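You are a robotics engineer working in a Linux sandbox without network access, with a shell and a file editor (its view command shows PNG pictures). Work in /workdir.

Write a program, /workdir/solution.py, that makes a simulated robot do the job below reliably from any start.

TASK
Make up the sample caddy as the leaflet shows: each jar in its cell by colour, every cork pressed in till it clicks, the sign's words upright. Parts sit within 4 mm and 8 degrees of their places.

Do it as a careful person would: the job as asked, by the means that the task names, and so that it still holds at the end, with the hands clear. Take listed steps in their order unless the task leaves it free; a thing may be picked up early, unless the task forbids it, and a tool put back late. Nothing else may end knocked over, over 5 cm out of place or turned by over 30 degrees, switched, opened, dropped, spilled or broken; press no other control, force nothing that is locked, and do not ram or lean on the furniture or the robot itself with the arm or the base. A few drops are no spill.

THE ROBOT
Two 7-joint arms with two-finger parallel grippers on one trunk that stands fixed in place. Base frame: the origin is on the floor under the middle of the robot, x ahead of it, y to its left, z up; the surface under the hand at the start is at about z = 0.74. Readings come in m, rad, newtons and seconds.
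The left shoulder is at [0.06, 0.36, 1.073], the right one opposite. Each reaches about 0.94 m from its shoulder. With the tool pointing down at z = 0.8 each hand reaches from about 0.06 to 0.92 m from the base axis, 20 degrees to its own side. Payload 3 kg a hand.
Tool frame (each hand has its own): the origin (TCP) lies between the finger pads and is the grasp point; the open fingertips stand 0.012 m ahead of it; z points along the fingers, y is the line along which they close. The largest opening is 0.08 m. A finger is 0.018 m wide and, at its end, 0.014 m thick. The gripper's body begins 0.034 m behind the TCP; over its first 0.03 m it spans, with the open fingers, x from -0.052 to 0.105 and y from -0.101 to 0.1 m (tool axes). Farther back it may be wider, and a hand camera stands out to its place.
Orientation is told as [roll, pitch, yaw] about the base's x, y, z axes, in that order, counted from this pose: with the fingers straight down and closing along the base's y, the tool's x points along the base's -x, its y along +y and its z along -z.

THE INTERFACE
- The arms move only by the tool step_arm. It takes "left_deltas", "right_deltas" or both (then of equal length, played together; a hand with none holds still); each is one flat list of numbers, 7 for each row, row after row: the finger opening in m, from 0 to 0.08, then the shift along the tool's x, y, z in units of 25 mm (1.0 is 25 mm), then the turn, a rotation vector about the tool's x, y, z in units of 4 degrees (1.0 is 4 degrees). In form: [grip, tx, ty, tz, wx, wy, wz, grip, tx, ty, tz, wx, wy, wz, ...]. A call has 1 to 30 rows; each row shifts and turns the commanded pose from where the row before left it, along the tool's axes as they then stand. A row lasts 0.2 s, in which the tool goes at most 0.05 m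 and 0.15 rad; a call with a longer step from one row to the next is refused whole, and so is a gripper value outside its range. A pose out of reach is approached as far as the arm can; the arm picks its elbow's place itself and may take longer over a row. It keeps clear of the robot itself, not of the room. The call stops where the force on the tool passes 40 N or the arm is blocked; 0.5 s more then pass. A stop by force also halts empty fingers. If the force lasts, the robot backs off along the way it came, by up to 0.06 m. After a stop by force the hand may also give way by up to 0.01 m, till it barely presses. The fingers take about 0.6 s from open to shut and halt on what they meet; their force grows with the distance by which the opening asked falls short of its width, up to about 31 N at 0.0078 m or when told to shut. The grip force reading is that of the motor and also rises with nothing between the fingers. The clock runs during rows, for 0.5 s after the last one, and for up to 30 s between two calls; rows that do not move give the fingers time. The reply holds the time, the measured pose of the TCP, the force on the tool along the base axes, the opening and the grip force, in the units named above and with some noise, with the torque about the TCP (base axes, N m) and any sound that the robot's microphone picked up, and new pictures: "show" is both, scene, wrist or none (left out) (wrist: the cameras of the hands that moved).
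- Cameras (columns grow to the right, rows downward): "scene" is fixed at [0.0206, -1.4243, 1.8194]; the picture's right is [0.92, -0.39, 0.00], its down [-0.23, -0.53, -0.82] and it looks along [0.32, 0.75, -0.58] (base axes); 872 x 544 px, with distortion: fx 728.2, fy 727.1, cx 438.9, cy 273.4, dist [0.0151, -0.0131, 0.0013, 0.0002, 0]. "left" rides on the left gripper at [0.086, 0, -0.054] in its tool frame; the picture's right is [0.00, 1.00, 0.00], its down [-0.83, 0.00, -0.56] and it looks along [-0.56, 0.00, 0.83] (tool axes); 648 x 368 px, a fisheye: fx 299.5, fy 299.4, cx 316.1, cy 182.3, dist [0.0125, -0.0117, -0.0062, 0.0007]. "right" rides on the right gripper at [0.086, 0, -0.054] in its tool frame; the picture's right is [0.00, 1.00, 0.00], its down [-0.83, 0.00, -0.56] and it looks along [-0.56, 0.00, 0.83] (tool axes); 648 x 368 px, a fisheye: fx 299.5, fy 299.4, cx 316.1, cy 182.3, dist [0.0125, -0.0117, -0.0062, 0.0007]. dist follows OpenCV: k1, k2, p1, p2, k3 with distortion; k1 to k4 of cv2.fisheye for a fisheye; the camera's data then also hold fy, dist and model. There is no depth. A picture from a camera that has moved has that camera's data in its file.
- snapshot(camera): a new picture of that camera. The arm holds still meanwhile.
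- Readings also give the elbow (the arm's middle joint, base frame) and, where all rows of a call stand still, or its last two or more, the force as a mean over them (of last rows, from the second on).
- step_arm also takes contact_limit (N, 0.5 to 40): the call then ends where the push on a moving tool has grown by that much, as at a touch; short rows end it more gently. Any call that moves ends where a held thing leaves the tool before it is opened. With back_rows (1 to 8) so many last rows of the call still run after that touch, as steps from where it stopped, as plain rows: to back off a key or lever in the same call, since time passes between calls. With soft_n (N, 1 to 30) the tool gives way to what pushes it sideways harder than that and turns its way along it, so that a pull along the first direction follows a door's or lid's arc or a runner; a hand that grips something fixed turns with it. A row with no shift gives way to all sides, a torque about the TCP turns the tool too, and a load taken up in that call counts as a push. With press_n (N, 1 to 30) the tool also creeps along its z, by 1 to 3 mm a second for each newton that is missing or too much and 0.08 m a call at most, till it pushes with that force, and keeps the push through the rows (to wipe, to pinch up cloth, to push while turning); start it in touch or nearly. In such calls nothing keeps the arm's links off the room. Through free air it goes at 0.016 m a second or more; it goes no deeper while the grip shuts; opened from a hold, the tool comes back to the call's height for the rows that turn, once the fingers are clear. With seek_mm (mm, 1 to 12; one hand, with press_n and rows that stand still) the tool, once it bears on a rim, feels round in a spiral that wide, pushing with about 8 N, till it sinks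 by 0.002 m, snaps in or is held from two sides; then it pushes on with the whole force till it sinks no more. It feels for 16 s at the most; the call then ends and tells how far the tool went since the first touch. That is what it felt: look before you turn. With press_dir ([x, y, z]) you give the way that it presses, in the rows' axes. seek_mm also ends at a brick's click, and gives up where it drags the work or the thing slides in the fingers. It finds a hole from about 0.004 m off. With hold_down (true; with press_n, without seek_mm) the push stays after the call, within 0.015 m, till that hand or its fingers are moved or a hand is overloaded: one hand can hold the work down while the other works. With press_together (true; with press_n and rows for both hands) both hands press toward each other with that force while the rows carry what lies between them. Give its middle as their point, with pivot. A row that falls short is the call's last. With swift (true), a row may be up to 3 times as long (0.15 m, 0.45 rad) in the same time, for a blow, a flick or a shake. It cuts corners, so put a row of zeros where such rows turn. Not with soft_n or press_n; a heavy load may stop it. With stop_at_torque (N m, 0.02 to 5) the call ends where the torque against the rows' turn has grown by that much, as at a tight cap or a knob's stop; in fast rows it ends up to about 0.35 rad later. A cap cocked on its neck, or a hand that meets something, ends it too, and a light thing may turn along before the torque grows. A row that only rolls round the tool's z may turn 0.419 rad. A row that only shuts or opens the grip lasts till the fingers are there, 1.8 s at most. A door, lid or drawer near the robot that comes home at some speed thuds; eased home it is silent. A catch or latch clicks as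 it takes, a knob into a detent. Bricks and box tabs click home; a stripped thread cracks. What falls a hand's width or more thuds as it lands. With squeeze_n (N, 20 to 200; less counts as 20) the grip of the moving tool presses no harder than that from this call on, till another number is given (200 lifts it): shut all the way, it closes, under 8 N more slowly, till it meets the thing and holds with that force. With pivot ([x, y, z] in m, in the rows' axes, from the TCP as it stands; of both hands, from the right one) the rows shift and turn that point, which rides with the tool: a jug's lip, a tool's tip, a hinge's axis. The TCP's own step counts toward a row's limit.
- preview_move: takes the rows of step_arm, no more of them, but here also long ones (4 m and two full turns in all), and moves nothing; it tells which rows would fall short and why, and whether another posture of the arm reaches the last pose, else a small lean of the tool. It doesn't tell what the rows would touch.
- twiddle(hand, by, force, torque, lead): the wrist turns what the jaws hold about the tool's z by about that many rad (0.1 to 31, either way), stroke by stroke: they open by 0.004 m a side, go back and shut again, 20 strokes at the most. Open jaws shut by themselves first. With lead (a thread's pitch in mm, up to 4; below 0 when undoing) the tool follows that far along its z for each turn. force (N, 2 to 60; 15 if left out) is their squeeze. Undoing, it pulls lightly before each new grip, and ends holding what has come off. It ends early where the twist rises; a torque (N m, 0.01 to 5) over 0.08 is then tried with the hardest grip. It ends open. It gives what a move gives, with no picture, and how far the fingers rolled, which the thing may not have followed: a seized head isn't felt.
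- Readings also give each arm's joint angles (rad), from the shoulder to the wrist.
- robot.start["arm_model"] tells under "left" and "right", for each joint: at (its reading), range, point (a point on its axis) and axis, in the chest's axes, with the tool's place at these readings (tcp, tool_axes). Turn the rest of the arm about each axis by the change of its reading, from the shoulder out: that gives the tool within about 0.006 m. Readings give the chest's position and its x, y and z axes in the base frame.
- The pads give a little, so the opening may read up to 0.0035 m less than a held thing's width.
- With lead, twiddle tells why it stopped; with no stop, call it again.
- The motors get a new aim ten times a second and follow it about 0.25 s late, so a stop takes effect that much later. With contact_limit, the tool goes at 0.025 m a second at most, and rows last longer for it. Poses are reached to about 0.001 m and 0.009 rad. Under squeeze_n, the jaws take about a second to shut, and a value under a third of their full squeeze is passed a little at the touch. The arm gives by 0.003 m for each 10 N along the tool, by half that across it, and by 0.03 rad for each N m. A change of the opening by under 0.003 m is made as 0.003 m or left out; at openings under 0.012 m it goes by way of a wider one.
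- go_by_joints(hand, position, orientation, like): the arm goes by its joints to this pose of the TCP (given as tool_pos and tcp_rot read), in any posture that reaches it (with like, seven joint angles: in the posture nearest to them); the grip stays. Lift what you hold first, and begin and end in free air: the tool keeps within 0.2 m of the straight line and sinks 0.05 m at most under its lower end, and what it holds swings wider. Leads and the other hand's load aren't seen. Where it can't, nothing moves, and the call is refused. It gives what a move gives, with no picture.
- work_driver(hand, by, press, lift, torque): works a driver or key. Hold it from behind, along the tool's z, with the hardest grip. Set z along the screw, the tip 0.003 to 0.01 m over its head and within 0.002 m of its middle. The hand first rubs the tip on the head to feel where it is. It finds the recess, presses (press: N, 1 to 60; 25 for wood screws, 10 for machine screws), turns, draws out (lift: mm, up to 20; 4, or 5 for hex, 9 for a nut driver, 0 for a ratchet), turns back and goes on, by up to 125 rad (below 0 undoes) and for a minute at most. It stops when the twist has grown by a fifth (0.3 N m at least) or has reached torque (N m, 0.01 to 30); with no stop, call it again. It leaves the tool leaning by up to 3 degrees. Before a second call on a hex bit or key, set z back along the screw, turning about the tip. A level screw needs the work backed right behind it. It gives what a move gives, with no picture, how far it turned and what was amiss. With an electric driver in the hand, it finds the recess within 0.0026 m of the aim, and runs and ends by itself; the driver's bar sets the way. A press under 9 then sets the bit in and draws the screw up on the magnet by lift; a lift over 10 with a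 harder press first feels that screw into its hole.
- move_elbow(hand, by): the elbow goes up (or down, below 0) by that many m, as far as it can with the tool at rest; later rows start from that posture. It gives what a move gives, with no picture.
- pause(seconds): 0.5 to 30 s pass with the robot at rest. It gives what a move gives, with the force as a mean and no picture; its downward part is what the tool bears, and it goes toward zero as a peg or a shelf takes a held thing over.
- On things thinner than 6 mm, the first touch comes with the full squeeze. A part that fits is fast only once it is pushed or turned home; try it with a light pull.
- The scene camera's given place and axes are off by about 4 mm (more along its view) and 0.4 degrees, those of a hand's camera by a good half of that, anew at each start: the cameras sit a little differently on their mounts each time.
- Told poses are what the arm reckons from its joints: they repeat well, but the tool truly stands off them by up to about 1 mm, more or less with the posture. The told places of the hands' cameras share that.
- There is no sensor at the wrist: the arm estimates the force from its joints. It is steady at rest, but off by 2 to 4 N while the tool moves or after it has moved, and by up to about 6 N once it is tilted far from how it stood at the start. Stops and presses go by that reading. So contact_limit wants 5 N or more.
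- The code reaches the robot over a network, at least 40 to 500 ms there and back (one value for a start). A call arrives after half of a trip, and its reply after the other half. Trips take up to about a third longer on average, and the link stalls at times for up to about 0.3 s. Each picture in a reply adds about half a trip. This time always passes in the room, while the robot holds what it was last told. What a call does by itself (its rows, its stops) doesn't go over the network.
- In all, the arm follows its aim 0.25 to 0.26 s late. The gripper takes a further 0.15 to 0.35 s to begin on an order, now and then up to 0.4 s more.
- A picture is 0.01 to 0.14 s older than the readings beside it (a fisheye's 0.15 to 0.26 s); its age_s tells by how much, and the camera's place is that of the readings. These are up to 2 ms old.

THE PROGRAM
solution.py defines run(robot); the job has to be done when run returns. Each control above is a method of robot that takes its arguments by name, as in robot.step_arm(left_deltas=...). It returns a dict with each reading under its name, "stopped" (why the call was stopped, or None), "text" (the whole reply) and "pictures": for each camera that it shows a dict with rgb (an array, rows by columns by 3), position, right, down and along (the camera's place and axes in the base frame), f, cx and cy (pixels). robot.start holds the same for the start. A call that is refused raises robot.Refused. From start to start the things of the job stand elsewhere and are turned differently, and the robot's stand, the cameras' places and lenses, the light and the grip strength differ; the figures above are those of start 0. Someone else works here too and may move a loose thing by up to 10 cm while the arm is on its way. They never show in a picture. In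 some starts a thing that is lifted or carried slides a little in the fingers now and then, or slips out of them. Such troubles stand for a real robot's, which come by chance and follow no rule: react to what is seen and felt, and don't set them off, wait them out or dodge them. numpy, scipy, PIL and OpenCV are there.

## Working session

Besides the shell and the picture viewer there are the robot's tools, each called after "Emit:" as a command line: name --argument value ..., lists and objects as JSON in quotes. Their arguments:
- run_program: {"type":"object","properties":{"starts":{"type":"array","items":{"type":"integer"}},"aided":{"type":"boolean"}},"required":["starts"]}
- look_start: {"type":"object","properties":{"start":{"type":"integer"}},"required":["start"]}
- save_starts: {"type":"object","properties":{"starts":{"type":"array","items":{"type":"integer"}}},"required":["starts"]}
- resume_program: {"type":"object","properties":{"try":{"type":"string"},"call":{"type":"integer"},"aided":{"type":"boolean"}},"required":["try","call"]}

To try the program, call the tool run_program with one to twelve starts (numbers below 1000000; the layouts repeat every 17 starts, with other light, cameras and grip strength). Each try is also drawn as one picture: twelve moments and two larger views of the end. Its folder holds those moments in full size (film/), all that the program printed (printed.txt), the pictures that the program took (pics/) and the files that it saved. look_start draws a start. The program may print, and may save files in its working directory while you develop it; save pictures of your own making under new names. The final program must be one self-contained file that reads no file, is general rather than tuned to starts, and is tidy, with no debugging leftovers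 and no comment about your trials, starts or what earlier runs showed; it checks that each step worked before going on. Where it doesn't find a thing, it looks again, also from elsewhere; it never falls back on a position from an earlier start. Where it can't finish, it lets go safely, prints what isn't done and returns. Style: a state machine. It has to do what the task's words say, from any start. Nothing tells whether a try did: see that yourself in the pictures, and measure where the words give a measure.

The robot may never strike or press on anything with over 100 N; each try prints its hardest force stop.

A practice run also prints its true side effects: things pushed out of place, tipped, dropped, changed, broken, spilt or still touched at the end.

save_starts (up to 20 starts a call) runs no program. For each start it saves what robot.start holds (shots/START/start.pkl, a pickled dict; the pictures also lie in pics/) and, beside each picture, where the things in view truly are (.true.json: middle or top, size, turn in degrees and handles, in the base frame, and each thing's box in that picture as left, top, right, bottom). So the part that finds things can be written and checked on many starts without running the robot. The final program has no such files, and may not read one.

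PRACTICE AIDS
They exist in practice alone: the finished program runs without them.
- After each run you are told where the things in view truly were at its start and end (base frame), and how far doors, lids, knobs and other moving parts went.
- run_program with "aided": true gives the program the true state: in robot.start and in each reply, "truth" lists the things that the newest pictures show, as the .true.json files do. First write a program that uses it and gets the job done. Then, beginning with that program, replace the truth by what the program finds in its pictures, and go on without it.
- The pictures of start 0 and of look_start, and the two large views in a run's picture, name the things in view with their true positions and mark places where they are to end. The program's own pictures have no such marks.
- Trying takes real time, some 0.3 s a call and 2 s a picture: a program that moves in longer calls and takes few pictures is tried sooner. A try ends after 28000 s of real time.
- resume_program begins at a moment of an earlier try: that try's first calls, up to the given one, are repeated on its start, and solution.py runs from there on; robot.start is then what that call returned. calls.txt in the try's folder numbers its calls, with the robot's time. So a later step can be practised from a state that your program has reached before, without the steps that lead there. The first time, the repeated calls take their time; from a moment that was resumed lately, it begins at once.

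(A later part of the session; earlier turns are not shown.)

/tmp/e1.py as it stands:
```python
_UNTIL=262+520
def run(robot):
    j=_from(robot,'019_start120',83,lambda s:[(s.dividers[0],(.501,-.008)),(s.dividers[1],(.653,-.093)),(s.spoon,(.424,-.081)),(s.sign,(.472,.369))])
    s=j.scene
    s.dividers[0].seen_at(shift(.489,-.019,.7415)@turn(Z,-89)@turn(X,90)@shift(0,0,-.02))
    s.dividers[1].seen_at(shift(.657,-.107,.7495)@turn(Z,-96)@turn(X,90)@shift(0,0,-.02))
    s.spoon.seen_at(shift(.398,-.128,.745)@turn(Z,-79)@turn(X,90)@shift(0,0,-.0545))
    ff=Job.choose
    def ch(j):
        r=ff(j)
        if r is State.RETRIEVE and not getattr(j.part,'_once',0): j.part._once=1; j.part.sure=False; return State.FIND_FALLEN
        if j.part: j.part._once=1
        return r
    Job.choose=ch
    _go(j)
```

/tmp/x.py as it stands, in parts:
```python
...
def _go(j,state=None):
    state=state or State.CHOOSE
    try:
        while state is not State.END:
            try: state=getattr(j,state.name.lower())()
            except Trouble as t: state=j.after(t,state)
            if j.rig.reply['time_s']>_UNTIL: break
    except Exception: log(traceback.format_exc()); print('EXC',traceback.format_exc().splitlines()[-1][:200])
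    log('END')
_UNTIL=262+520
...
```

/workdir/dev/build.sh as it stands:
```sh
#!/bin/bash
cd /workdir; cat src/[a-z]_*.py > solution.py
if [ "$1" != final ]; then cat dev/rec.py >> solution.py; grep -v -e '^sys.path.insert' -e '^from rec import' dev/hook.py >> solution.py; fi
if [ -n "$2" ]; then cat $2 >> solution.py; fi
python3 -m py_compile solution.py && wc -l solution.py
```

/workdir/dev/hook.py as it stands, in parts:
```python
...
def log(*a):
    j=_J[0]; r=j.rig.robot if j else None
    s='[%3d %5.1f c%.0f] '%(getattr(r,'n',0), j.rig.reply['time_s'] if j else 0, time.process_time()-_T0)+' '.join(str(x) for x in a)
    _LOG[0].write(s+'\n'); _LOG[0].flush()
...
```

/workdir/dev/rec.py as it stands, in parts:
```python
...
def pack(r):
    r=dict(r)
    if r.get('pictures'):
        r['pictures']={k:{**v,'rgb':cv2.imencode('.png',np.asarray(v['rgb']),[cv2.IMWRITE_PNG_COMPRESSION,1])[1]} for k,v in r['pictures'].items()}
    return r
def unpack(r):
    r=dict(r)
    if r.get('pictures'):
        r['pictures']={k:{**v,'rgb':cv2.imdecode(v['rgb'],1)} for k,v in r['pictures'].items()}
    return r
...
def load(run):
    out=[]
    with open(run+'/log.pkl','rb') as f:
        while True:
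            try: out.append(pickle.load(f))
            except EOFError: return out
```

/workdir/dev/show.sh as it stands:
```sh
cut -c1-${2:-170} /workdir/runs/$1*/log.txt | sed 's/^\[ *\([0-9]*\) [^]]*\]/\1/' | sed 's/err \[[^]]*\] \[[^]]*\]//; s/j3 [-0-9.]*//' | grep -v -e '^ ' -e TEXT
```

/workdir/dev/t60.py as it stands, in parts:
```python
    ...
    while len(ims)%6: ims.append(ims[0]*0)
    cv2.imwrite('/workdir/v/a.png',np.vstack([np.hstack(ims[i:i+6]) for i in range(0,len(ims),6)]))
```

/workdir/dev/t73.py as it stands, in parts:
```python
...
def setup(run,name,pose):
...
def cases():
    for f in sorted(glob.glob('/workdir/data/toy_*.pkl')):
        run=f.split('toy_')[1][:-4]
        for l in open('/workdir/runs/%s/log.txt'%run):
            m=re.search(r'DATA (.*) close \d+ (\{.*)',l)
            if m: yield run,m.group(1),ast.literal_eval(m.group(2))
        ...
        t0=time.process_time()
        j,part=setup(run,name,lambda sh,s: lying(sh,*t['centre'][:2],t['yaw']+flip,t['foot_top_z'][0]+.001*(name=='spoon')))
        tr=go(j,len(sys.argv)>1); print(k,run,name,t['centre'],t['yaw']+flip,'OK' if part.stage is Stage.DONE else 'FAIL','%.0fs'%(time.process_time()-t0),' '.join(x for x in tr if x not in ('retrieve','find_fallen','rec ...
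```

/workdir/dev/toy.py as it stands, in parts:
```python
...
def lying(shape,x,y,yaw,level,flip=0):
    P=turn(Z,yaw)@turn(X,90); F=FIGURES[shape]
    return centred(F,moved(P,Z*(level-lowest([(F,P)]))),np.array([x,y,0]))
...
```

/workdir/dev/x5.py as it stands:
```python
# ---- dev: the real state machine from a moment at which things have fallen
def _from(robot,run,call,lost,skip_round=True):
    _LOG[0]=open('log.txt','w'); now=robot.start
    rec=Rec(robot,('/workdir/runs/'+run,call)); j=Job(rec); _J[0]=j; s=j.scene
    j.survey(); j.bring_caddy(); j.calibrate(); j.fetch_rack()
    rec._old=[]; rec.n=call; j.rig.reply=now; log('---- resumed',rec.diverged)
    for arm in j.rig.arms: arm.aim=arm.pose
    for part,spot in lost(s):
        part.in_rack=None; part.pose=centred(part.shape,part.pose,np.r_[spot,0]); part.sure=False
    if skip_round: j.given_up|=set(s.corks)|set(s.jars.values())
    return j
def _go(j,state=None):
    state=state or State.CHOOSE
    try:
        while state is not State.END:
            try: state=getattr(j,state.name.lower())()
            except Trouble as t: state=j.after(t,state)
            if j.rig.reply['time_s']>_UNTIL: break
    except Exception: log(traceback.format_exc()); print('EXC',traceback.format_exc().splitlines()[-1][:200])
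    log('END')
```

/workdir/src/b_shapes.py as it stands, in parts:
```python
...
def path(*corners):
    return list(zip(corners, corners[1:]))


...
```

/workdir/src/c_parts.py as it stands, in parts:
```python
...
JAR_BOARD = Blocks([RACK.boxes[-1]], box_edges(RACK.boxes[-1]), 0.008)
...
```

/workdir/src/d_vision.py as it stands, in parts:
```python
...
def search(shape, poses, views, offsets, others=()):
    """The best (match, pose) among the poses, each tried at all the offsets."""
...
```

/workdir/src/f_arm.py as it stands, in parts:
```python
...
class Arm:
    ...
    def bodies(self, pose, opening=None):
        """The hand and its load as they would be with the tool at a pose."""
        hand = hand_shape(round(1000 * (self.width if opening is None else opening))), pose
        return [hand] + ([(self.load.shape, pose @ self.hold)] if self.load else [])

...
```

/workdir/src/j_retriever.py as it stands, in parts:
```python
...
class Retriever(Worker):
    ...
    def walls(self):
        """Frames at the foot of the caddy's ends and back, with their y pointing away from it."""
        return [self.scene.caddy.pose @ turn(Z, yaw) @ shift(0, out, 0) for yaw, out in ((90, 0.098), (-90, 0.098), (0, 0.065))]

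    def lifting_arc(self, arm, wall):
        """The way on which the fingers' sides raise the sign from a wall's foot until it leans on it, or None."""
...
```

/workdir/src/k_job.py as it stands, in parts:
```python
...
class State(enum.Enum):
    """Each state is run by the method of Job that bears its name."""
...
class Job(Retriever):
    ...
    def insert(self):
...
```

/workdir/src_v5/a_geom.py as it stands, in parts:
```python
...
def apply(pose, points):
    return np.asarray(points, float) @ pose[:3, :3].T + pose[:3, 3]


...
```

```bash
cd /workdir/dev; cat > t74.py <<'EOF'
from t73 import *
def plot(j,name,extra=()):
    s=j.scene; im=np.full((620,900,3),255,np.uint8)
    def px(p): return (int(450-p[1]*750),int(620-(p[0]-.2)*750))
    for sh,P in [(JAR_BOARD,b) for b in s.boards]+s.bodies()+[t.body for t in j.unseen]+list(extra):
        if isinstance(sh,Lathe): cv2.polylines(im,[cv2.convexHull(np.array([px(p) for p in apply(P,sh.skin)]))],True,(200,0,0))
        else:
            for b in sh.boxes:
                c=np.array(list(itertools.product(*b.T))); cv2.polylines(im,[cv2.convexHull(np.array([px(p) for p in apply(P,c)]))],True,(0,0,200) if (sh,P) in [] else (0,0,0))
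    cv2.putText(im,name,(10,20),0,.6,(0,0,0)); return im
ims=[]
for k,(run,name,t) in enumerate(cases()):
    if str(k) in sys.argv[1:]:
        j,part=setup(run,name,lambda sh,s: lying(sh,*t['centre'][:2],t['yaw'],t['foot_top_z'][0])); part.sure=True
        ims.append(plot(j,'%d %s %s'%(k,run,name)))
        print(k,[[j.lifting_arc(a,w) is not None for w in j.walls()] for a in j.rig.arms])
cv2.imwrite('/workdir/v/a.png',cv2.resize(np.vstack([np.hstack(ims[:2]),np.hstack(ims[2:4])]),None,fx=.8,fy=.8,interpolation=cv2.INTER_AREA))
EOF
python3 t74.py 6 11 24 28
```

```text
6 [[False, True, True], [True, True, True]]
11 [[True, True, False], [True, True, False]]
24 [[True, True, True], [True, True, True]]
28 [[False, True, False], [True, True, False]]
```

View /workdir/v/a.png

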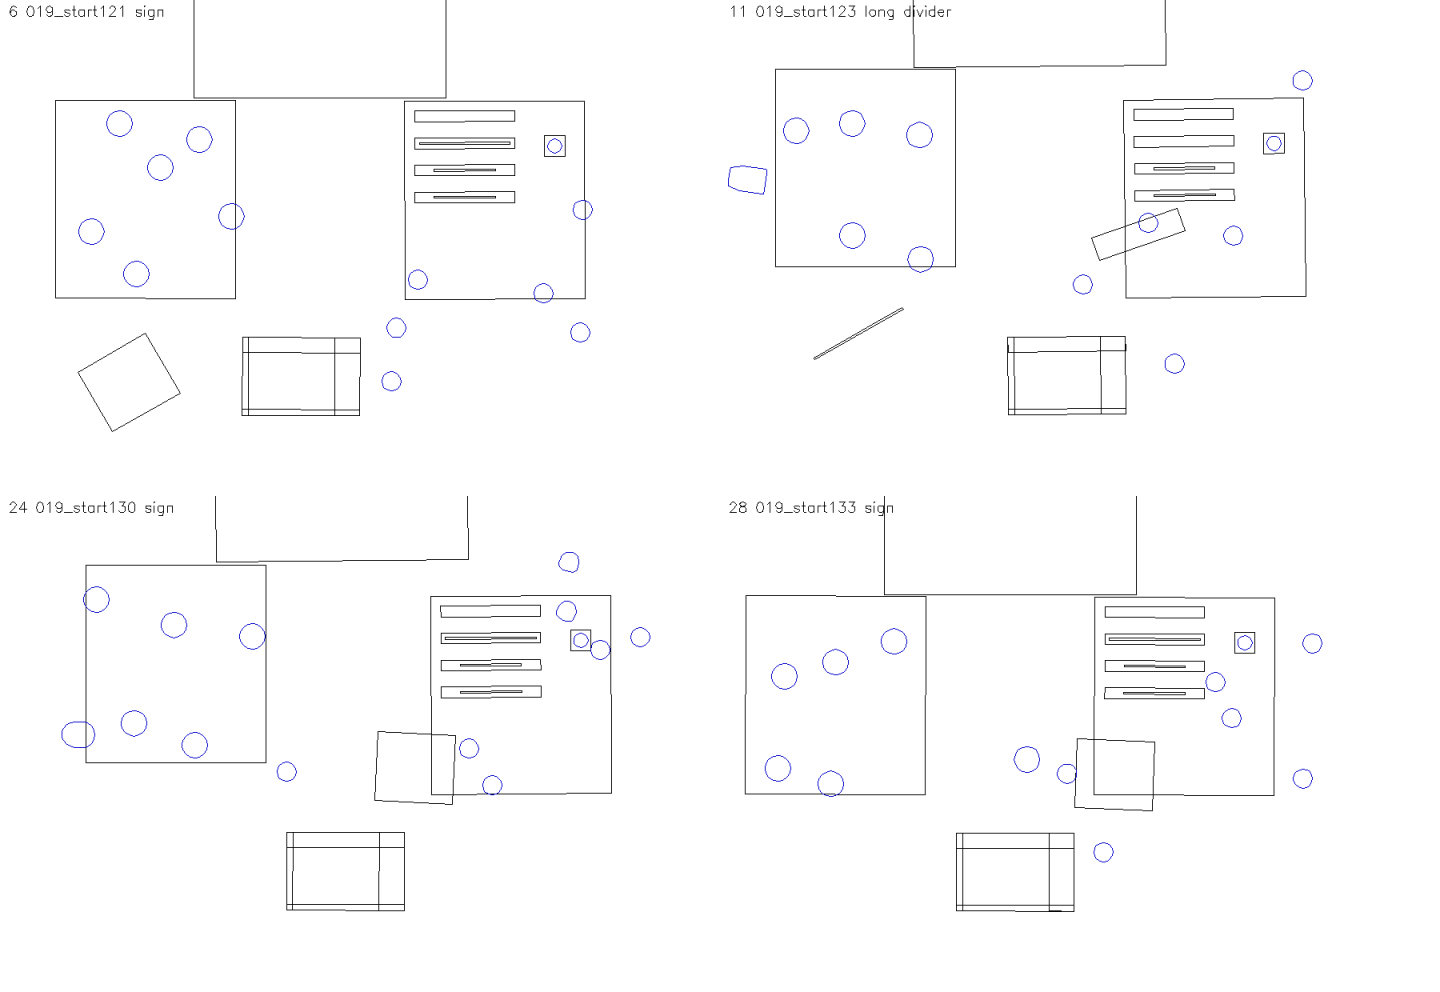

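```bash
cd /workdir; python3 - <<'EOF'
s=open('dev/x5.py').read()
s=s.replace("            if j.rig.reply['time_s']>_UNTIL: break\n","            if j.rig.reply['time_s']>_UNTIL: break\n            if j.part and state is State.CHOOSE and (j.troubles[State.CHOOSE,j.part]>=_TRIES or j.part.shifts>5) and j.part not in j.given_up: state=State.GIVE_UP\n")
s+="_TRIES=2\n"
open('dev/x5.py','w').write(s)
EOF
sed -i 's/_UNTIL=262+520/_UNTIL=262+700/' /tmp/e1.py; cat dev/x5.py /tmp/e1.py > /tmp/x.py; bash dev/build.sh dev /tmp/x.py
```

```text
2640 solution.py
```

Emit:
resume_program --try "019_start120" --call 83 --aided true

```text
start 120: the program ran to its end; ended at 970 s after 123 calls; force stops 3, the hardest at 40 N; side effects: none; picture: runs/026_start120/film.png
truly, at the start (base frame, m): sample caddy middle [0.742, 0.167, 0.762], turned -177.0 degrees; long divider middle [0.791, -0.122, 0.768], turned -90.0 degrees; short divider middle [0.746, -0.122, 0.768], turned -90.0 degrees; short divider middle [0.701, -0.122, 0.768], turned -90.0 degrees; sample jar middle [0.642, 0.433, 0.778], turned -96.0 degrees; sample jar middle [0.762, 0.548, 0.778], turned 139.0 degrees; sample jar middle [0.563, 0.452, 0.778], turned 89.0 degrees; sample jar middle [0.787, 0.329, 0.778], turned -117.0 degrees; sample jar middle [0.696, 0.297, 0.778], turned 158.0 degrees; sample jar middle [0.808, 0.435, 0.778], turned -173.0 degrees; sample spoon middle [0.786, -0.272, 0.802], turned -90.0 degrees; header sign middle [0.836, -0.122, 0.805], turned -90.0 degrees; cork stopper middle [0.525, 0.185, 0.751], turned 129.0 degrees; cork stopper middle [0.795, 0.056, 0.751], turned 59.0 degrees; cork stopper middle [0.656, -0.35, 0.756], turned 171.0 degrees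; cork stopper middle [0.654, 0.041, 0.751], turned 127.0 degrees
truly, at the end (base frame, m): sample caddy middle [0.402, 0.146, 0.762], turned -101.0 degrees; long divider middle [0.515, -0.001, 0.741], turned -105.0 degrees; short divider middle [0.393, 0.139, 0.774], turned 169.0 degrees; short divider middle [0.413, -0.076, 0.741], turned 0.0 degrees; sample jar middle [0.642, 0.433, 0.778], turned -96.0 degrees; sample jar middle [0.762, 0.548, 0.778], turned 139.0 degrees; sample jar middle [0.563, 0.452, 0.778], turned 89.0 degrees; sample jar middle [0.787, 0.329, 0.778], turned -117.0 degrees; sample jar middle [0.696, 0.297, 0.778], turned 158.0 degrees; sample jar middle [0.808, 0.435, 0.778], turned -173.0 degrees; sample spoon middle [0.398, -0.128, 0.745], turned -79.0 degrees; header sign middle [0.357, 0.339, 0.741], turned -164.0 degrees; cork stopper middle [0.525, 0.185, 0.751], turned 129.0 degrees; cork stopper middle [0.795, 0.056, 0.751], turned 59.0 degrees; cork stopper middle [0.656, -0.35, 0.756], turned 171.0 degrees; cork stopper middle [0.654, 0.041, 0.751], turned 127.0 degrees
```

```bash
cd /workdir; bash dev/show.sh 026 190 | sed -n '/resumed/,$p' | grep -v -e 'scoop False' | sed "s/{'contact_limit': \([0-9]*\)}/c\1/; s/  */ /g" | head -120
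```

```text
83 ---- resumed []
83 == find_fallen sign
84 play l 11 L [443.8 392.3 946.6] w 79.8 F [0.2, -2.2, 0.0] | true [390 388 741] tilt 90 yaw -60.0
85 play l 14 L [444.1 345.2 946.5] w 79.8 F [0.3, 1.2, -0.9] | true [390 388 741] tilt 90 yaw -60.0
85 fallen 0.96 [389.7 386.0 741.5] lean 90 x -60
85 fallen 0.89 [390.7 387.1 742.2] lean 90 x -61
85 fallen 0.75 [389.3 383.1 749.5] lean 90 x -59
85 see_fallen sign centre [389.7 386.0 741.5] lean 90 x-heading -60 top-heading -150 | vs truth [-0.3 -2.0 0.5] tilt 90 yaw -60.0
85 round 0.80 [524.5 184.1 740.9] tilt 0.0 yaw -0.0
85 round 0.64 [553.6 446.8 747.3] tilt 0.0 yaw 0.0
85 round 0.32 [704.6 293.7 748.9] tilt 62.0 yaw -179.6
85 round 0.58 [586.4 461.5 762.0] tilt 180.0 yaw -180.0
85 round 0.63 [635.9 430.3 770.9] tilt 180.0 yaw -180.0
85 round 0.66 [752.2 539.6 747.2] tilt 0.0 yaw 0.0
85 round 0.00 [708.3 363.5 756.9] tilt 62.0 yaw 0.0
85 round 0.48 [662.8 477.3 750.9] tilt 60.9 yaw -158.0
85 round 0.60 [744.3 283.6 749.1] tilt 61.7 yaw 160.0
85 round 0.37 [715.8 465.1 757.4] tilt 90.1 yaw -2.9
85 round 0.41 [719.0 333.7 749.0] tilt 62.4 yaw -179.2
85 round 0.45 [574.2 507.4 758.8] tilt 61.7 yaw -119.3
85 cork 0.80 [524.5 184.1 740.9] tilt 0.0 yaw -0.0
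85 cork 0.48 [662.8 477.3 750.9] tilt 60.9 yaw -158.0
85 cork 0.45 [574.2 507.4 758.8] tilt 61.7 yaw -119.3
85 cork 0.41 [719.0 333.7 749.0] tilt 62.4 yaw -179.2
85 == retrieve sign
86 play l 14 L [417.0 412.9 865.9] w 79.8 F [-0.3, -0.6, 0.8] | true [390 388 741] tilt 90 yaw -60.0
87 play l 15 L [420.9 364.4 865.9] w 79.8 F [1.5, -1.1, -0.4] | true [390 388 741] tilt 90 yaw -60.0
87 fallen 0.98 [392.5 387.4 741.5] lean 90 x -60
87 fallen 0.84 [392.5 388.3 741.5] lean 90 x -58
87 fallen 0.84 [393.0 387.7 741.5] lean 90 x -60
87 see_fallen sign centre [392.5 387.4 741.5] lean 90 x-heading -60 top-heading -150 | vs truth [2.5 -0.6 0.5] tilt 90 yaw -60.0
87 < take_fallen False
87 == tip_up sign
87 == drag sign
88 play l 7 [395.8 389.3 771.8] w 51.8 F [0.9, 0.3, 0.1] | true [390 388 741] tilt 90 yaw -60.0
89 play l 12 c7 [396.9 389.5 757.8] w 51.8 F [-0.2, -0.1, 2.5] | true [390 388 741] tilt 90 yaw -60.0
91 play l 44 {'press_n': 8} [402.7 179.9 757.4] w 51.8 F [2.5, 6.5, 9.3] | true [404 189 741] tilt 90 yaw -173.0
92 play l 2 [402.0 177.8 804.3] w 51.8 F [3.0, 0.0, 0.4] | true [404 189 741] tilt 90 yaw -173.0
92 < slide True
92 == retrieve sign
93 play l 7 L [400.8 188.9 867.3] w 79.8 F [0.3, -1.0, 0.0] | true [404 189 741] tilt 90 yaw -173.0
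94 play l 14 L [398.1 183.2 867.1] w 79.8 F [2.6, 0.0, 0.5] | true [404 189 741] tilt 90 yaw -173.0
94 fallen 0.98 [404.1 187.4 742.6] lean 90 x -173
94 fallen 0.93 [403.9 187.7 744.0] lean 89 x -173
94 fallen 0.72 [401.0 186.8 741.5] lean 90 x -173
94 see_fallen sign centre [404.1 187.4 742.6] lean 90 x-heading -173 top-heading 97 | vs truth [0.1 -1.6 1.6] tilt 90 yaw -173.0
94 < take_fallen False
94 == tip_up sign
95 play l 18 [411.6 266.5 766.7] w 59.8 F [3.7, -0.2, 0.1] | true [404 189 741] tilt 90 yaw -173.0
96 play l 12 c7 [411.1 266.6 752.8] w 59.8 F [1.8, 0.7, 1.6] | true [404 189 741] tilt 90 yaw -173.0
98 play l 59 [410.9 116.6 860.7] w 59.8 F [1.0, 2.4, 0.7] | true [398 172 741] tilt 90 yaw -180.0
99 play l 8 [411.3 131.5 910.4] w 59.8 F [1.6, -0.2, -1.6] | true [398 172 741] tilt 90 yaw -180.0
99 == retrieve sign
100 play l 5 L [410.3 115.8 921.6] w 79.8 F [2.4, -1.2, 0.3] | true [398 172 741] tilt 90 yaw -180.0
101 play l 14 L [406.3 110.8 922.0] w 79.8 F [2.3, -0.2, 0.8] | true [398 172 741] tilt 90 yaw -180.0
101 fallen 0.64 [400.5 90.1 741.5] lean 90 x 166
101 fallen 0.62 [393.6 65.3 785.5] lean 90 x -90
101 fallen 0.60 [393.6 65.3 785.5] lean 90 x 90
101 see_fallen sign centre [400.5 90.1 741.5] lean 90 x-heading 166 top-heading 76 
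101 < take_fallen False
101 == tip_up sign
101 == drag sign
101 < slide False
101 TROUBLE the sign cannot be moved
101 == recover sign
102 play l 6 c25 [405.7 111.4 971.2] w 79.8 F [3.0, 0.0, -0.6] | true [398 172 741] tilt 90 yaw -180.0
102 == find_fallen sign
103 play l 14 L [393.2 125.9 946.4] w 79.8 F [3.3, 0.6, 1.6] | true [398 172 741] tilt 90 yaw -180.0
104 play l 14 L [364.0 88.8 946.5] w 79.8 F [2.1, 1.5, 0.7] | true [398 172 741] tilt 90 yaw -180.0
104 fallen 0.71 [393.2 48.3 785.5] lean 90 x 90
104 fallen 0.71 [393.2 48.3 785.5] lean 90 x 90
104 fallen 0.71 [393.2 48.3 785.5] lean 90 x 90
104 see_fallen sign centre [393.2 48.3 785.5] lean 90 x-heading 90 top-heading -0 
104 round 0.79 [520.2 57.5 739.7] tilt 0.0 yaw -0.0
104 round 0.79 [667.0 35.9 748.4] tilt 61.7 yaw 162.8
104 round 0.47 [672.7 284.6 764.3] tilt 91.9 yaw -179.6
104 round 0.00 [613.5 -74.0 739.0] tilt 0.0 yaw 0.0
104 round 0.47 [380.8 -99.0 751.0] tilt 61.8 yaw 142.0
104 round 0.60 [452.0 -86.5 759.0] tilt 61.1 yaw 143.3
104 round 0.62 [555.1 -2.5 756.3] tilt 93.8 yaw -86.1
104 round 0.46 [547.7 282.8 751.0] tilt 62.6 yaw -121.1
104 round 0.09 [588.5 -92.0 739.0] tilt 0.0 yaw 0.0
104 round 0.10 [606.5 303.5 750.4] tilt 62.0 yaw -160.0
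104 round 0.26 [487.3 -68.7 750.9] tilt 61.5 yaw 102.4
104 round 0.46 [458.8 84.8 758.9] tilt 62.0 yaw 100.4
104 cork 0.79 [667.0 35.9 748.4] tilt 61.7 yaw 162.8
104 cork 0.79 [520.2 57.5 739.7] tilt 0.0 yaw -0.0
104 cork 0.62 [555.1 -2.5 756.3] tilt 93.8 yaw -86.1
104 cork 0.46 [547.7 282.8 751.0] tilt 62.6 yaw -121.1
104 cork 0.26 [487.3 -68.7 750.9] tilt 61.5 yaw 102.4
104 cork 0.10 [606.5 303.5 750.4] tilt 62.0 yaw -160.0
104 cork 0.09 [588.5 -92.0 739.0] tilt 0.0 yaw 0.0
104 == retrieve sign
105 play l 14 L [393.3 52.6 909.2] w 79.8 F [0.7, -0.1, 2.4] | true [398 172 741] tilt 90 yaw -180.0
106 play l 14 L [389.2 47.9 909.3] w 79.8 F [0.6, 1.4, 1.5] | true [398 172 741] tilt 90 yaw -180.0
106 fallen 0.79 [393.3 48.0 785.5] lean 90 x 90
106 fallen 0.69 [393.3 48.0 785.5] lean 90 x -90
106 fallen 0.69 [393.3 48.0 785.5] lean 90 x -90
106 see_fallen sign centre [393.3 48.0 785.5] lean 90 x-heading 90 top-heading -0 
106 < take_fallen False
106 == tip_up sign
106 == drag sign
107 play l 27 [394.0 47.4 812.0] w 51.8 F [1.8, -0.1, 1.2] | true [398 172 741] tilt 90 yaw -180.0
108 play l 12 c7 [393.8 47.0 795.6] w 51.8 F [1.0, 1.1, 0.6] | true [398 172 741] tilt 90 yaw -180.0
110 play l 35 {'press_n': 8} [401.1 180.2 773.6] w 51.8 F [2.7, 0.2, -0.1] | true [360 303 741] tilt 90 yaw -158.0
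111 play l 2 [401.0 181.5 823.6] w 51.8 F [2.1, -1.1, -1.5] | true [360 303 741] tilt 90 yaw -158.0
111 < slide True
111 == retrieve sign
112 play l 6 L [399.2 185.3 885.1] w 79.8 F [-0.8, -1.1, 1.1] | true [360 303 741] tilt 90 yaw -158.0
113 play l 14 L [396.7 179.9 885.0] w 79.8 F [2.3, -0.4, 0.2] | true [360 303 741] tilt 90 yaw -158.0
113 fallen 0.70 [428.1 190.6 741.5] lean 90 x 112
113 fallen 0.70 [428.1 190.6 741.5] lean 90 x 112
113 fallen 0.69 [402.1 186.0 785.5] lean 90 x -68
113 see_fallen sign centre [428.1 190.6 741.5] lean 90 x-heading 112 top-heading 22 
113 < take_fallen False
113 == tip_up sign
113 == drag sign
114 play l 27 [428.6 191.7 767.6] w 51.8 F [1.9, 0.4, 1.5] | true [360 303 741] tilt 90 yaw -158.0
115 play l 11 c7 [428.3 191.1 766.2] w 51.8 F [0.4, -0.6, 2.3] | true [360 303 741] tilt 90 yaw -158.0
116 play l 28 {'press_n': 8} [400.6 209.6 766.6] w 51.7 F [2.7, -0.6, 0.3] | true [358 306 741] tilt 90 yaw -155.0
```

```bash
cd /workdir; cat > dev/pics.py <<'EOF'
import sys; sys.path.insert(0,'/workdir/dev')
from rec import *
run=sys.argv[1]; L=load('/workdir/runs/'+run); txt=open('/workdir/runs/'+run+'/log.txt').read()
import re
m=re.search(r'\[ *(\d+) .*---- resumed',txt); first=int(m.group(1)) if m else 0
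off=0
if m:
    pre=[int(x) for x in re.findall(r'^\[ *(\d+) ',txt[:m.start()],re.M)]; off=first-max(pre)
ims=[]
for n in map(int,sys.argv[2:]):
    r=unpack(L[n-off][2])
    for k,v in (r.get('pictures') or {}).items():
        im=np.ascontiguousarray(v['rgb'][...,::-1]); im=(255*(im/255)**.7).astype(np.uint8); cv2.putText(im,'%d %s'%(n,k),(40,20),0,.6,(255,255,255),2); ims.append(im)
while len(ims)%2: ims.append(0*ims[0])
cv2.imwrite('/workdir/v/a.png',np.vstack([np.hstack(ims[i:i+2]) for i in range(0,len(ims),2)]))
EOF
python3 dev/pics.py 026_start120 100 101 103 104 112 113
```

```text
(no output)
```

View /workdir/v/a.png

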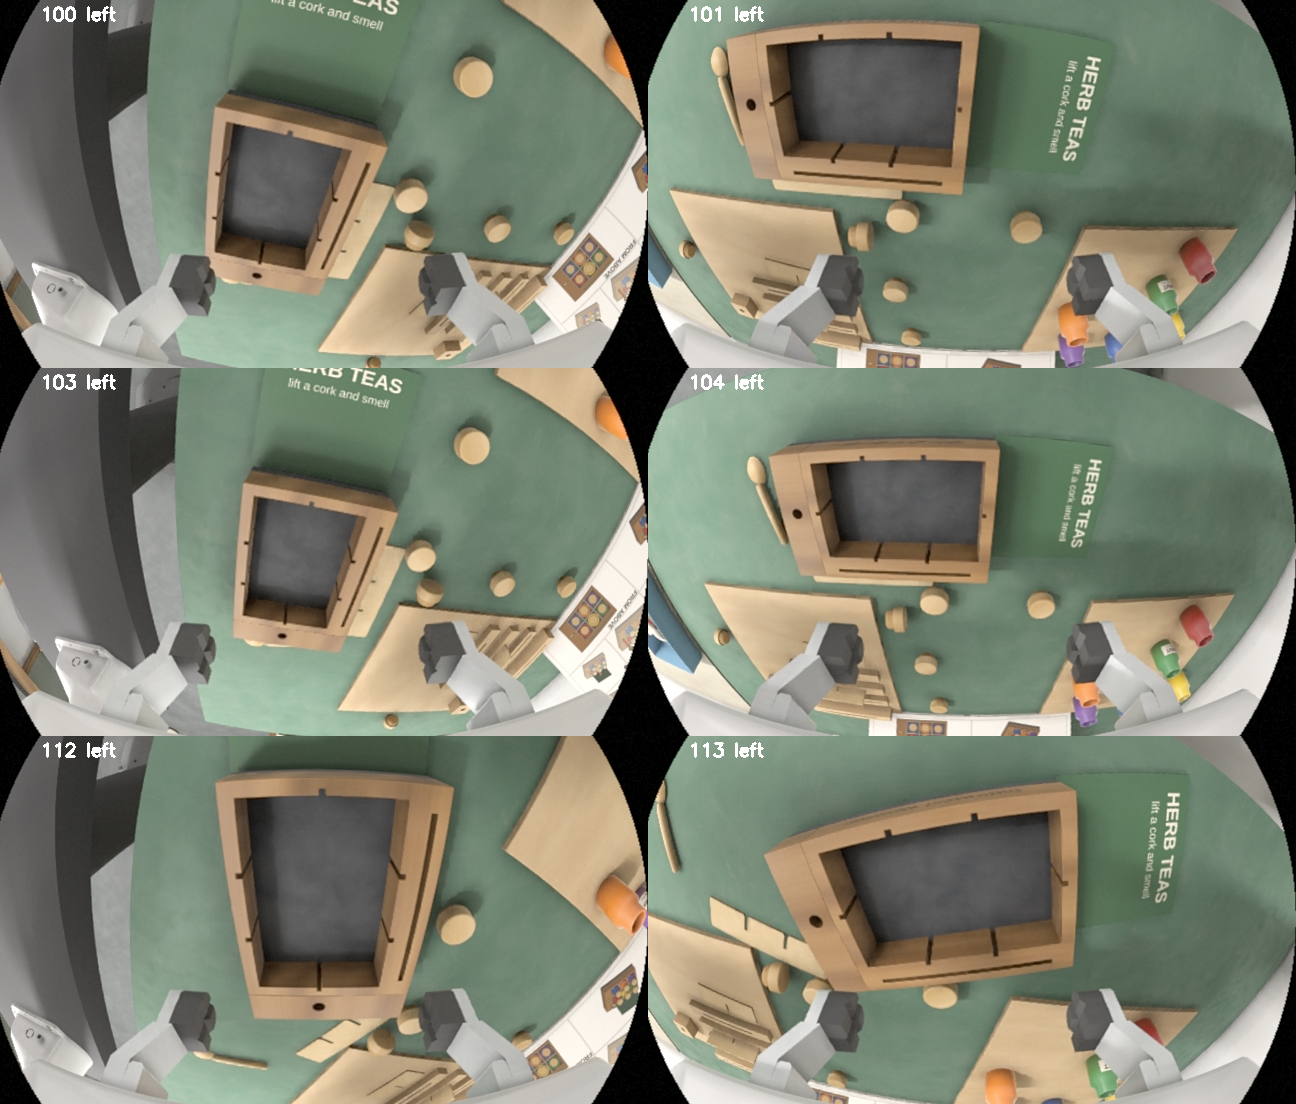

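```bash
cd /workdir; bash dev/show.sh 026 190 | sed -n '/resumed/,$p' | grep -v -e 'scoop False' -e ' round ' -e ' cork ' | sed "s/{'contact_limit': \([0-9]*\)}/c\1/; s/  */ /g; s/F \[[^]]*\]//" | sed -n '/== find_fallen long/,$p' | head -120
```

```text
137 == find_fallen long divider
138 play l 13 [469.8 370.3 1019.9] w 79.8  | true [515 -1 741] tilt 90 yaw -105.0
139 play r 13 L [452.5 -17.9 945.9] w 80.0  | true [515 -1 741] tilt 90 yaw -105.0
140 play r 14 L [481.7 -54.7 946.4] w 80.0  | true [515 -1 741] tilt 90 yaw -105.0
140 fallen 1.06 [514.9 -1.0 741.5] lean 90 x -105
140 fallen 1.06 [514.9 -1.0 741.5] lean 90 x -105
140 fallen 1.06 [514.9 -1.0 741.5] lean 90 x -105
140 see_fallen long divider centre [514.9 -1.0 741.5] lean 90 x-heading -105 top-heading 165 | vs truth [-0.1 0.0 0.5] tilt 90 yaw -105.0
140 == retrieve long divider
141 play r 14 L [509.9 -0.8 866.3] w 80.0  | true [515 -1 741] tilt 90 yaw -105.0
142 play r 14 L [514.1 -5.7 866.3] w 80.0  | true [515 -1 741] tilt 90 yaw -105.0
142 fallen 1.22 [514.8 -0.3 741.5] lean 90 x -105
142 fallen 1.17 [514.5 -0.2 742.7] lean 90 x -105
142 fallen 1.12 [514.8 -0.3 741.5] lean 90 x -105
142 see_fallen long divider centre [514.8 -0.3 741.5] lean 90 x-heading -105 top-heading 165 | vs truth [-0.2 0.7 0.5] tilt 90 yaw -105.0
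142 < take_fallen False
142 == lay_out long divider
142 < carry False
142 == drag long divider
142 < slide False
142 TROUBLE the long divider cannot be moved
142 == recover long divider
143 play r 6 c25 [514.2 -5.4 915.7] w 80.0  | true [515 -1 741] tilt 90 yaw -105.0
143 == find_fallen long divider
144 play r 14 L [478.5 0.6 947.3] w 80.0  | true [515 -1 741] tilt 90 yaw -105.0
145 play r 14 L [507.9 -36.2 946.7] w 80.0  | true [515 -1 741] tilt 90 yaw -105.0
145 fallen 1.10 [514.6 -0.4 741.5] lean 90 x -105
145 fallen 1.10 [514.6 -0.4 741.5] lean 90 x -105
145 fallen 1.10 [514.6 -0.4 741.5] lean 90 x -105
145 see_fallen long divider centre [514.6 -0.4 741.5] lean 90 x-heading -105 top-heading 165 | vs truth [-0.4 0.6 0.5] tilt 90 yaw -105.0
145 == retrieve long divider
146 play r 14 L [510.0 -0.3 866.8] w 80.0  | true [515 -1 741] tilt 90 yaw -105.0
147 play r 14 L [514.2 -5.2 866.8] w 80.0  | true [515 -1 741] tilt 90 yaw -105.0
147 fallen 1.21 [514.7 -0.5 741.5] lean 90 x -105
147 fallen 1.18 [514.3 -0.3 743.1] lean 90 x -105
147 fallen 1.11 [514.7 -0.5 741.5] lean 90 x -105
147 see_fallen long divider centre [514.7 -0.5 741.5] lean 90 x-heading -105 top-heading 165 | vs truth [-0.3 0.5 0.5] tilt 90 yaw -105.0
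147 < take_fallen False
147 == lay_out long divider
147 < carry False
147 == drag long divider
147 < slide False
147 TROUBLE the long divider cannot be moved
147 == recover long divider
148 play r 6 c25 [513.6 -4.9 916.4] w 80.0  | true [515 -1 741] tilt 90 yaw -105.0
148 == give_up long divider
148 == find_fallen first short divider
149 play r 16 L [622.6 -95.7 946.7] w 80.0  | true [657 -107 749] tilt 90 yaw -96.0
150 play r 14 L [641.0 -139.1 947.1] w 80.0  | true [657 -107 749] tilt 90 yaw -96.0
150 fallen 1.13 [657.2 -105.5 749.5] lean 90 x -96
150 fallen 1.13 [657.2 -105.5 749.5] lean 90 x -96
150 fallen 1.12 [657.3 -105.5 749.5] lean 90 x -96
150 see_fallen first short divider centre [657.2 -105.5 749.5] lean 90 x-heading -96 top-heading 174 | vs truth [0.2 1.5 0.5] tilt 90 yaw -96.0
150 == retrieve first short divider
151 play r 14 L [653.6 -103.6 873.9] w 80.0  | true [657 -107 749] tilt 90 yaw -96.0
152 play r 14 L [655.7 -109.7 874.4] w 80.0  | true [657 -107 749] tilt 90 yaw -96.0
152 fallen 1.24 [657.1 -105.6 749.5] lean 90 x -96
152 fallen 1.20 [656.7 -105.8 750.7] lean 89 x -96
152 fallen 1.14 [657.1 -105.6 749.5] lean 90 x -96
152 see_fallen first short divider centre [657.1 -105.6 749.5] lean 90 x-heading -96 top-heading 174 | vs truth [0.1 1.4 0.5] tilt 90 yaw -96.0
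152 < take_fallen False
152 == lay_out first short divider
152 < carry False
152 == drag first short divider
153 play r 12 [657.9 -104.9 777.4] w 52.0  | true [657 -107 749] tilt 90 yaw -96.0
154 play r 12 c7 [657.4 -104.4 763.4] w 52.0  | true [657 -107 749] tilt 90 yaw -96.0
155 play r 14 {'press_n': 8} [588.5 -175.9 763.1] w 51.8  | true [597 -167 749] tilt 90 yaw -94.0
156 play r 2 [586.8 -176.5 808.7] w 52.0  | true [597 -168 749] tilt 90 yaw -94.0
156 < slide True
156 == retrieve first short divider
157 play r 5 L [584.3 -174.1 874.9] w 80.0  | true [597 -168 749] tilt 90 yaw -94.0
158 play r 14 L [586.1 -179.9 875.0] w 80.0  | true [597 -168 749] tilt 90 yaw -94.0
158 fallen 1.24 [596.5 -166.5 750.6] lean 90 x -94
158 fallen 1.20 [596.4 -166.5 750.7] lean 89 x -94
158 fallen 1.14 [596.8 -166.2 749.5] lean 90 x -94
158 see_fallen first short divider centre [596.5 -166.5 750.6] lean 90 x-heading -94 top-heading 176 | vs truth [-0.5 1.5 1.6] tilt 90 yaw -94.0
158 < take_fallen False
158 == lay_out first short divider
159 play r 6 [596.5 -166.6 774.8] w 52.0  | true [597 -168 749] tilt 90 yaw -94.0
160 play r 12 c7 [596.9 -166.5 760.1] w 51.8  | true [597 -168 749] tilt 90 yaw -94.0
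161 play r 1 [597.6 -166.6 760.3] w 38.9  | true [597 -168 750] tilt 90 yaw -94.0
162 play r 1 [597.6 -166.6 760.4] w 38.9  | true [597 -168 750] tilt 90 yaw -94.0
162 < pinch None
163 play r 17 [411.8 -75.9 809.5] w 38.9  | vs truth [-1.2 0.1 0.2] tilt 90 yaw 0.0
164 play r 12 c7 [411.1 -75.5 793.4] w 38.9  | vs truth [-1.9 0.5 0.1] tilt 90 yaw 0.0
165 play r 1 [411.2 -75.6 792.9] w 51.9  | true [413 -76 741] tilt 90 yaw 0.0
166 play r 2 [411.0 -75.9 842.7] w 51.9  | true [413 -76 741] tilt 90 yaw 0.0
166 < carry True
166 == retrieve first short divider
167 play r 2 [411.3 -75.7 901.8] w 79.9  | true [413 -76 741] tilt 90 yaw 0.0
171 swivel right 1.46 -> 0.00 got 0.39 [-0.2 -0.2 -0.0]
172 play r 27 L [406.1 -75.6 907.5] w 79.9  | true [413 -76 741] tilt 90 yaw 0.0
173 play r 14 L [409.9 -80.7 906.9] w 79.9  | true [413 -76 741] tilt 90 yaw 0.0
173 fallen 0.82 [412.2 -74.9 741.5] lean 90 x 180
173 fallen 0.82 [412.5 -75.0 741.5] lean 90 x 180
173 fallen 0.82 [412.5 -75.0 741.5] lean 90 x 180
173 see_fallen first short divider centre [412.2 -74.9 741.5] lean 90 x-heading 180 top-heading 90 | vs truth [-0.8 1.1 0.5] tilt 90 yaw 0.0
173 < take_fallen False
173 == lay_out first short divider
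173 < carry False
173 == drag first short divider
173 < slide False
173 TROUBLE the first short divider cannot be moved
173 == recover first short divider
174 play r 6 c25 [409.6 -80.8 956.8] w 79.9  | true [413 -76 741] tilt 90 yaw 0.0
174 == find_fallen first short divider
175 play r 14 L [375.5 -74.1 946.2] w 79.9  | true [413 -76 741] tilt 90 yaw 0.0
176 play r 14 L [404.5 -110.7 946.3] w 79.9  | true [413 -76 741] tilt 90 yaw 0.0
176 fallen 0.84 [412.2 -75.2 741.5] lean 90 x 179
176 fallen 0.84 [412.4 -75.2 741.5] lean 90 x 179
176 fallen 0.81 [412.1 -75.2 741.5] lean 90 x -0
176 see_fallen first short divider centre [412.2 -75.2 741.5] lean 90 x-heading 179 top-heading 89 | vs truth [-0.8 0.8 0.5] tilt 90 yaw 0.0
176 == retrieve first short divider
177 play r 14 L [407.2 -75.1 865.9] w 79.9  | true [413 -76 741] tilt 90 yaw 0.0
178 play r 14 L [410.9 -80.1 865.8] w 79.9  | true [413 -76 741] tilt 90 yaw 0.0
178 fallen 0.92 [412.2 -75.0 741.5] lean 90 x 180
178 fallen 0.83 [411.9 -75.0 741.5] lean 90 x -0
178 fallen 0.83 [412.2 -75.0 741.5] lean 90 x -0
178 see_fallen first short divider centre [412.2 -75.0 741.5] lean 90 x-heading 180 top-heading 90 | vs truth [-0.8 1.0 0.5] tilt 90 yaw 0.0
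178 < take_fallen False
```

```bash
cd /workdir; cat dev/t60.py dev/t61.py; ls -la data | head -30
```

```text
exec(open('/workdir/dev/vz.py').read())
import ast
def cases(pattern='019_start*'):
    out=[]
    for d in sorted(glob.glob('/workdir/runs/'+pattern)):
        run=os.path.basename(d); wide=None
        for l in open(d+'/log.txt'):
            m=re.search(r'DATA (.*) wide (\d+) (\d+) spot \[(.*?)\] (.*)',l)
            if m:
                out.append(dict(run=run,name=m.group(1),wide=int(m.group(3)),spot=np.array(m.group(4).split(),float),truth=ast.literal_eval(m.group(5)),close=None))
            m=re.search(r'DATA (.*) close (\d+) (.*)',l)
            if m: out[-1].update(close=int(m.group(2)),truth=ast.literal_eval(m.group(3)))
    return out
_cache={}
def pics(run,n):
    if _cache.get('run')!=run: _cache.update(run=run,L=loadn(run),M=mounts_of(run))
    L=_cache['L']; idx=[i for i in range(n+1) if L[i][2].get('pictures')][-2:]
    return [views_of(L[i][2],_cache['M'])[0] for i in idx]
if __name__=='__main__':
    ims=[]
    for c in cases():
        if sys.argv[1] in c['name'] and c['close']:
            for v in pics(c['run'],c['close']):
                u=v.project(np.array([c['truth']['centre']]))[0]
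                im=cv2.getRectSubPix(np.clip(v.rgb[:,:,::-1]*1.2,0,255).astype(np.uint8),(300,230),(float(u[0]),float(max(u[1],115))))
                im=cv2.rotate(im,cv2.ROTATE_180); cv2.putText(im,c['run'][-3:]+' '+c['name'][:5],(3,15),0,.5,(0,255,255),1); ims.append(im)
    while len(ims)%6: ims.append(ims[0]*0)
    cv2.imwrite('/workdir/v/a.png',np.vstack([np.hstack(ims[i:i+6]) for i in range(0,len(ims),6)]))
exec(open('/workdir/dev/t60.py').read().split("if __name__")[0])
def tpose_of(t,shape,sign=1):
    return shift(*t['centre'])@turn(Z,t['yaw'])@turn(X,sign*t['tilt'])@shift(0,0,-shape.height/2)
def build():
    out=[]
    for c in cases():
        if not c['close']: continue
        wide=pics(c['run'],c['wide']); close=pics(c['run'],c['close']); L=_cache['L']; T={}
        for l in L[:c['close']+1]:
            for t in l[2].get('truth',[]):
                if t['name']=='sample caddy': T['caddy']=t
        first={t['name']:t for l in L[:5] for t in l[2].get('truth',[])}
        log=open('/workdir/runs/'+c['run']+'/log.txt').read().split('DATA '+c['name']+' wide')[0]
        m=[m for m in re.finditer(r'settle [\d.]+ \[(\S+) (\S+) 748.0\] tilt 0.0 yaw (\S+)',log)][-1]
        others=[(CADDY,shift(*T['caddy']['centre'][:2],TABLE)@turn(Z,T['caddy']['yaw'])),(RACK,shift(float(m.group(1))/1e3,float(m.group(2))/1e3,BOARD)@turn(Z,float(m.group(3))))]
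        now=L[c['close']][2]['truth']+L[c['wide']][2]['truth']; seen=[]
        for t in now:
            if 'divider' in t['name'] and t['tilt']<2 and not any(np.linalg.norm(np.subtract(t['centre'],s))<.005 for s in seen+[c['truth']['centre']]):
                sh=LONG_DIVIDER if 'long' in t['name'] else SHORT_DIVIDER; others.append((sh,tpose_of(t,sh))); seen.append(t['centre'])
        def pk(v): return (v.picture,inverse(v.told)@v.camera,v.gains,[(round(1000*2*(s.boxes[3][:,1].max()*-1)),p) for s,p in v.blockers])
        names={CADDY:'CADDY',RACK:'RACK',LONG_DIVIDER:'LONG_DIVIDER',SHORT_DIVIDER:'SHORT_DIVIDER'}
        out.append(dict(c,widev=[pk(v) for v in wide],closev=[pk(v) for v in close],others=[(names[s],p) for s,p in others]))
    pickle.dump(out,open('/workdir/data/fallen.pkl','wb'))
def data():
    for c in pickle.load(open('/workdir/data/fallen.pkl','rb')):
        for k in('widev','closev'): c[k]=[View(p,m,g,[(hand_shape(w),q) for w,q in b]) for p,m,g,b in c[k]]
        c['others']=[(globals()[n],p) for n,p in c['others']]
        c['shape']={'long':LONG_DIVIDER,'firs':SHORT_DIVIDER,'seco':SHORT_DIVIDER,'spoo':SPOON,'sign':SIGN}[c['name'][:4]]
        yield c
def err(c,pose):
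    t=c['truth']; s=c['shape']; d=(apply(pose,s.centre)-t['centre'])*1000
    yaw=heading(pose[:3,0]) if s is not SPOON else heading(pose[:3,2])+90
    return 'd [%5.1f %5.1f %5.1f] tilt %3.0f/%3d yaw %4.1f top>%4.0f'%(*d,angle(pose[:3,2],Z),t['tilt'],wrapped(2*(yaw-t['yaw']))/2,heading(pose[:3,2]))
if __name__=='__main__':
    if sys.argv[1]=='build': build()
    else:
        k,n=map(int,sys.argv[2].split('/'))
        for i,c in enumerate(data()):
            if i%n!=k or not re.search(sys.argv[1],c['run'][-3:]+c['name']): continue
            t0=time.process_time(); sh=c['shape']; s,p=find_fallen(sh,shift(*c['spot'][:2],.9),c['spot'],.1,c['widev'],c['others']); t1=time.process_time()
            s2,p2=find_fallen(sh,p,apply(p,sh.centre),.03,c['closev'],c['others'])
            print(i,c['run'][-3:],c['name'][:5],'%.2f'%s,err(c,p),'| %.2f'%s2,err(c,p2),'%.0fs+%.0f'%(t1-t0,time.process_time()-t1),flush=True)
total 596288
drwxr-xr-x  2 agent agent     4096 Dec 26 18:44 .
drwxr-xr-x 15 agent agent     4096 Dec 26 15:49 ..
-rw-r--r--  1 agent agent  5743049 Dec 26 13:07 013_start1.pkl
-rw-r--r--  1 agent agent  8643309 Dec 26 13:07 013_start16.pkl
-rw-r--r--  1 agent agent  4770625 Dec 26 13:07 013_start2.pkl
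-rw-r--r--  1 agent agent  4949485 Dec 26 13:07 013_start3.pkl
-rw-r--r--  1 agent agent 35002687 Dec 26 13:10 014_start34.pkl
-rw-r--r--  1 agent agent 43394689 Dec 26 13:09 014_start35.pkl
-rw-r--r--  1 agent agent 25661072 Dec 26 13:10 014_start38.pkl
-rw-r--r--  1 agent agent 35057004 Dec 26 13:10 014_start40.pkl
-rw-r--r--  1 agent agent 43543267 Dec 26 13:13 014_start41.pkl
-rw-r--r--  1 agent agent 18828343 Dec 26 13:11 014_start42.pkl
-rw-r--r--  1 agent agent 51585402 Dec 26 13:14 014_start44.pkl
-rw-r--r--  1 agent agent 37269993 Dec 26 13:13 014_start45.pkl
-rw-r--r--  1 agent agent 41464893 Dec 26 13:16 014_start46.pkl
-rw-r--r--  1 agent agent 18486247 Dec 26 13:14 014_start47.pkl
-rw-r--r--  1 agent agent 50498377 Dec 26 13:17 014_start48.pkl
-rw-r--r--  1 agent agent 34099168 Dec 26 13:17 014_start49.pkl
-rw-r--r--  1 agent agent 91726623 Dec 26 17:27 fallen.pkl
-rw-r--r--  1 agent agent 39996279 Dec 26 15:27 hov.pkl
-rw-r--r--  1 agent agent  1651150 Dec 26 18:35 toy_019_start120.pkl
-rw-r--r--  1 agent agent  1792481 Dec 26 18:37 toy_019_start121.pkl
-rw-r--r--  1 agent agent  1912601 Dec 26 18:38 toy_019_start122.pkl
-rw-r--r--  1 agent agent  1768982 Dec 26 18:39 toy_019_start123.pkl
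-rw-r--r--  1 agent agent  1872434 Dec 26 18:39 toy_019_start124.pkl
-rw-r--r--  1 agent agent  1810013 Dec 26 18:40 toy_019_start126.pkl
-rw-r--r--  1 agent agent  1836589 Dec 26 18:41 toy_019_start128.pkl
-rw-r--r--  1 agent agent  1828298 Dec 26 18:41 toy_019_start130.pkl
-rw-r--r--  1 agent agent  1748120 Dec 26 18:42 toy_019_start131.pkl
```

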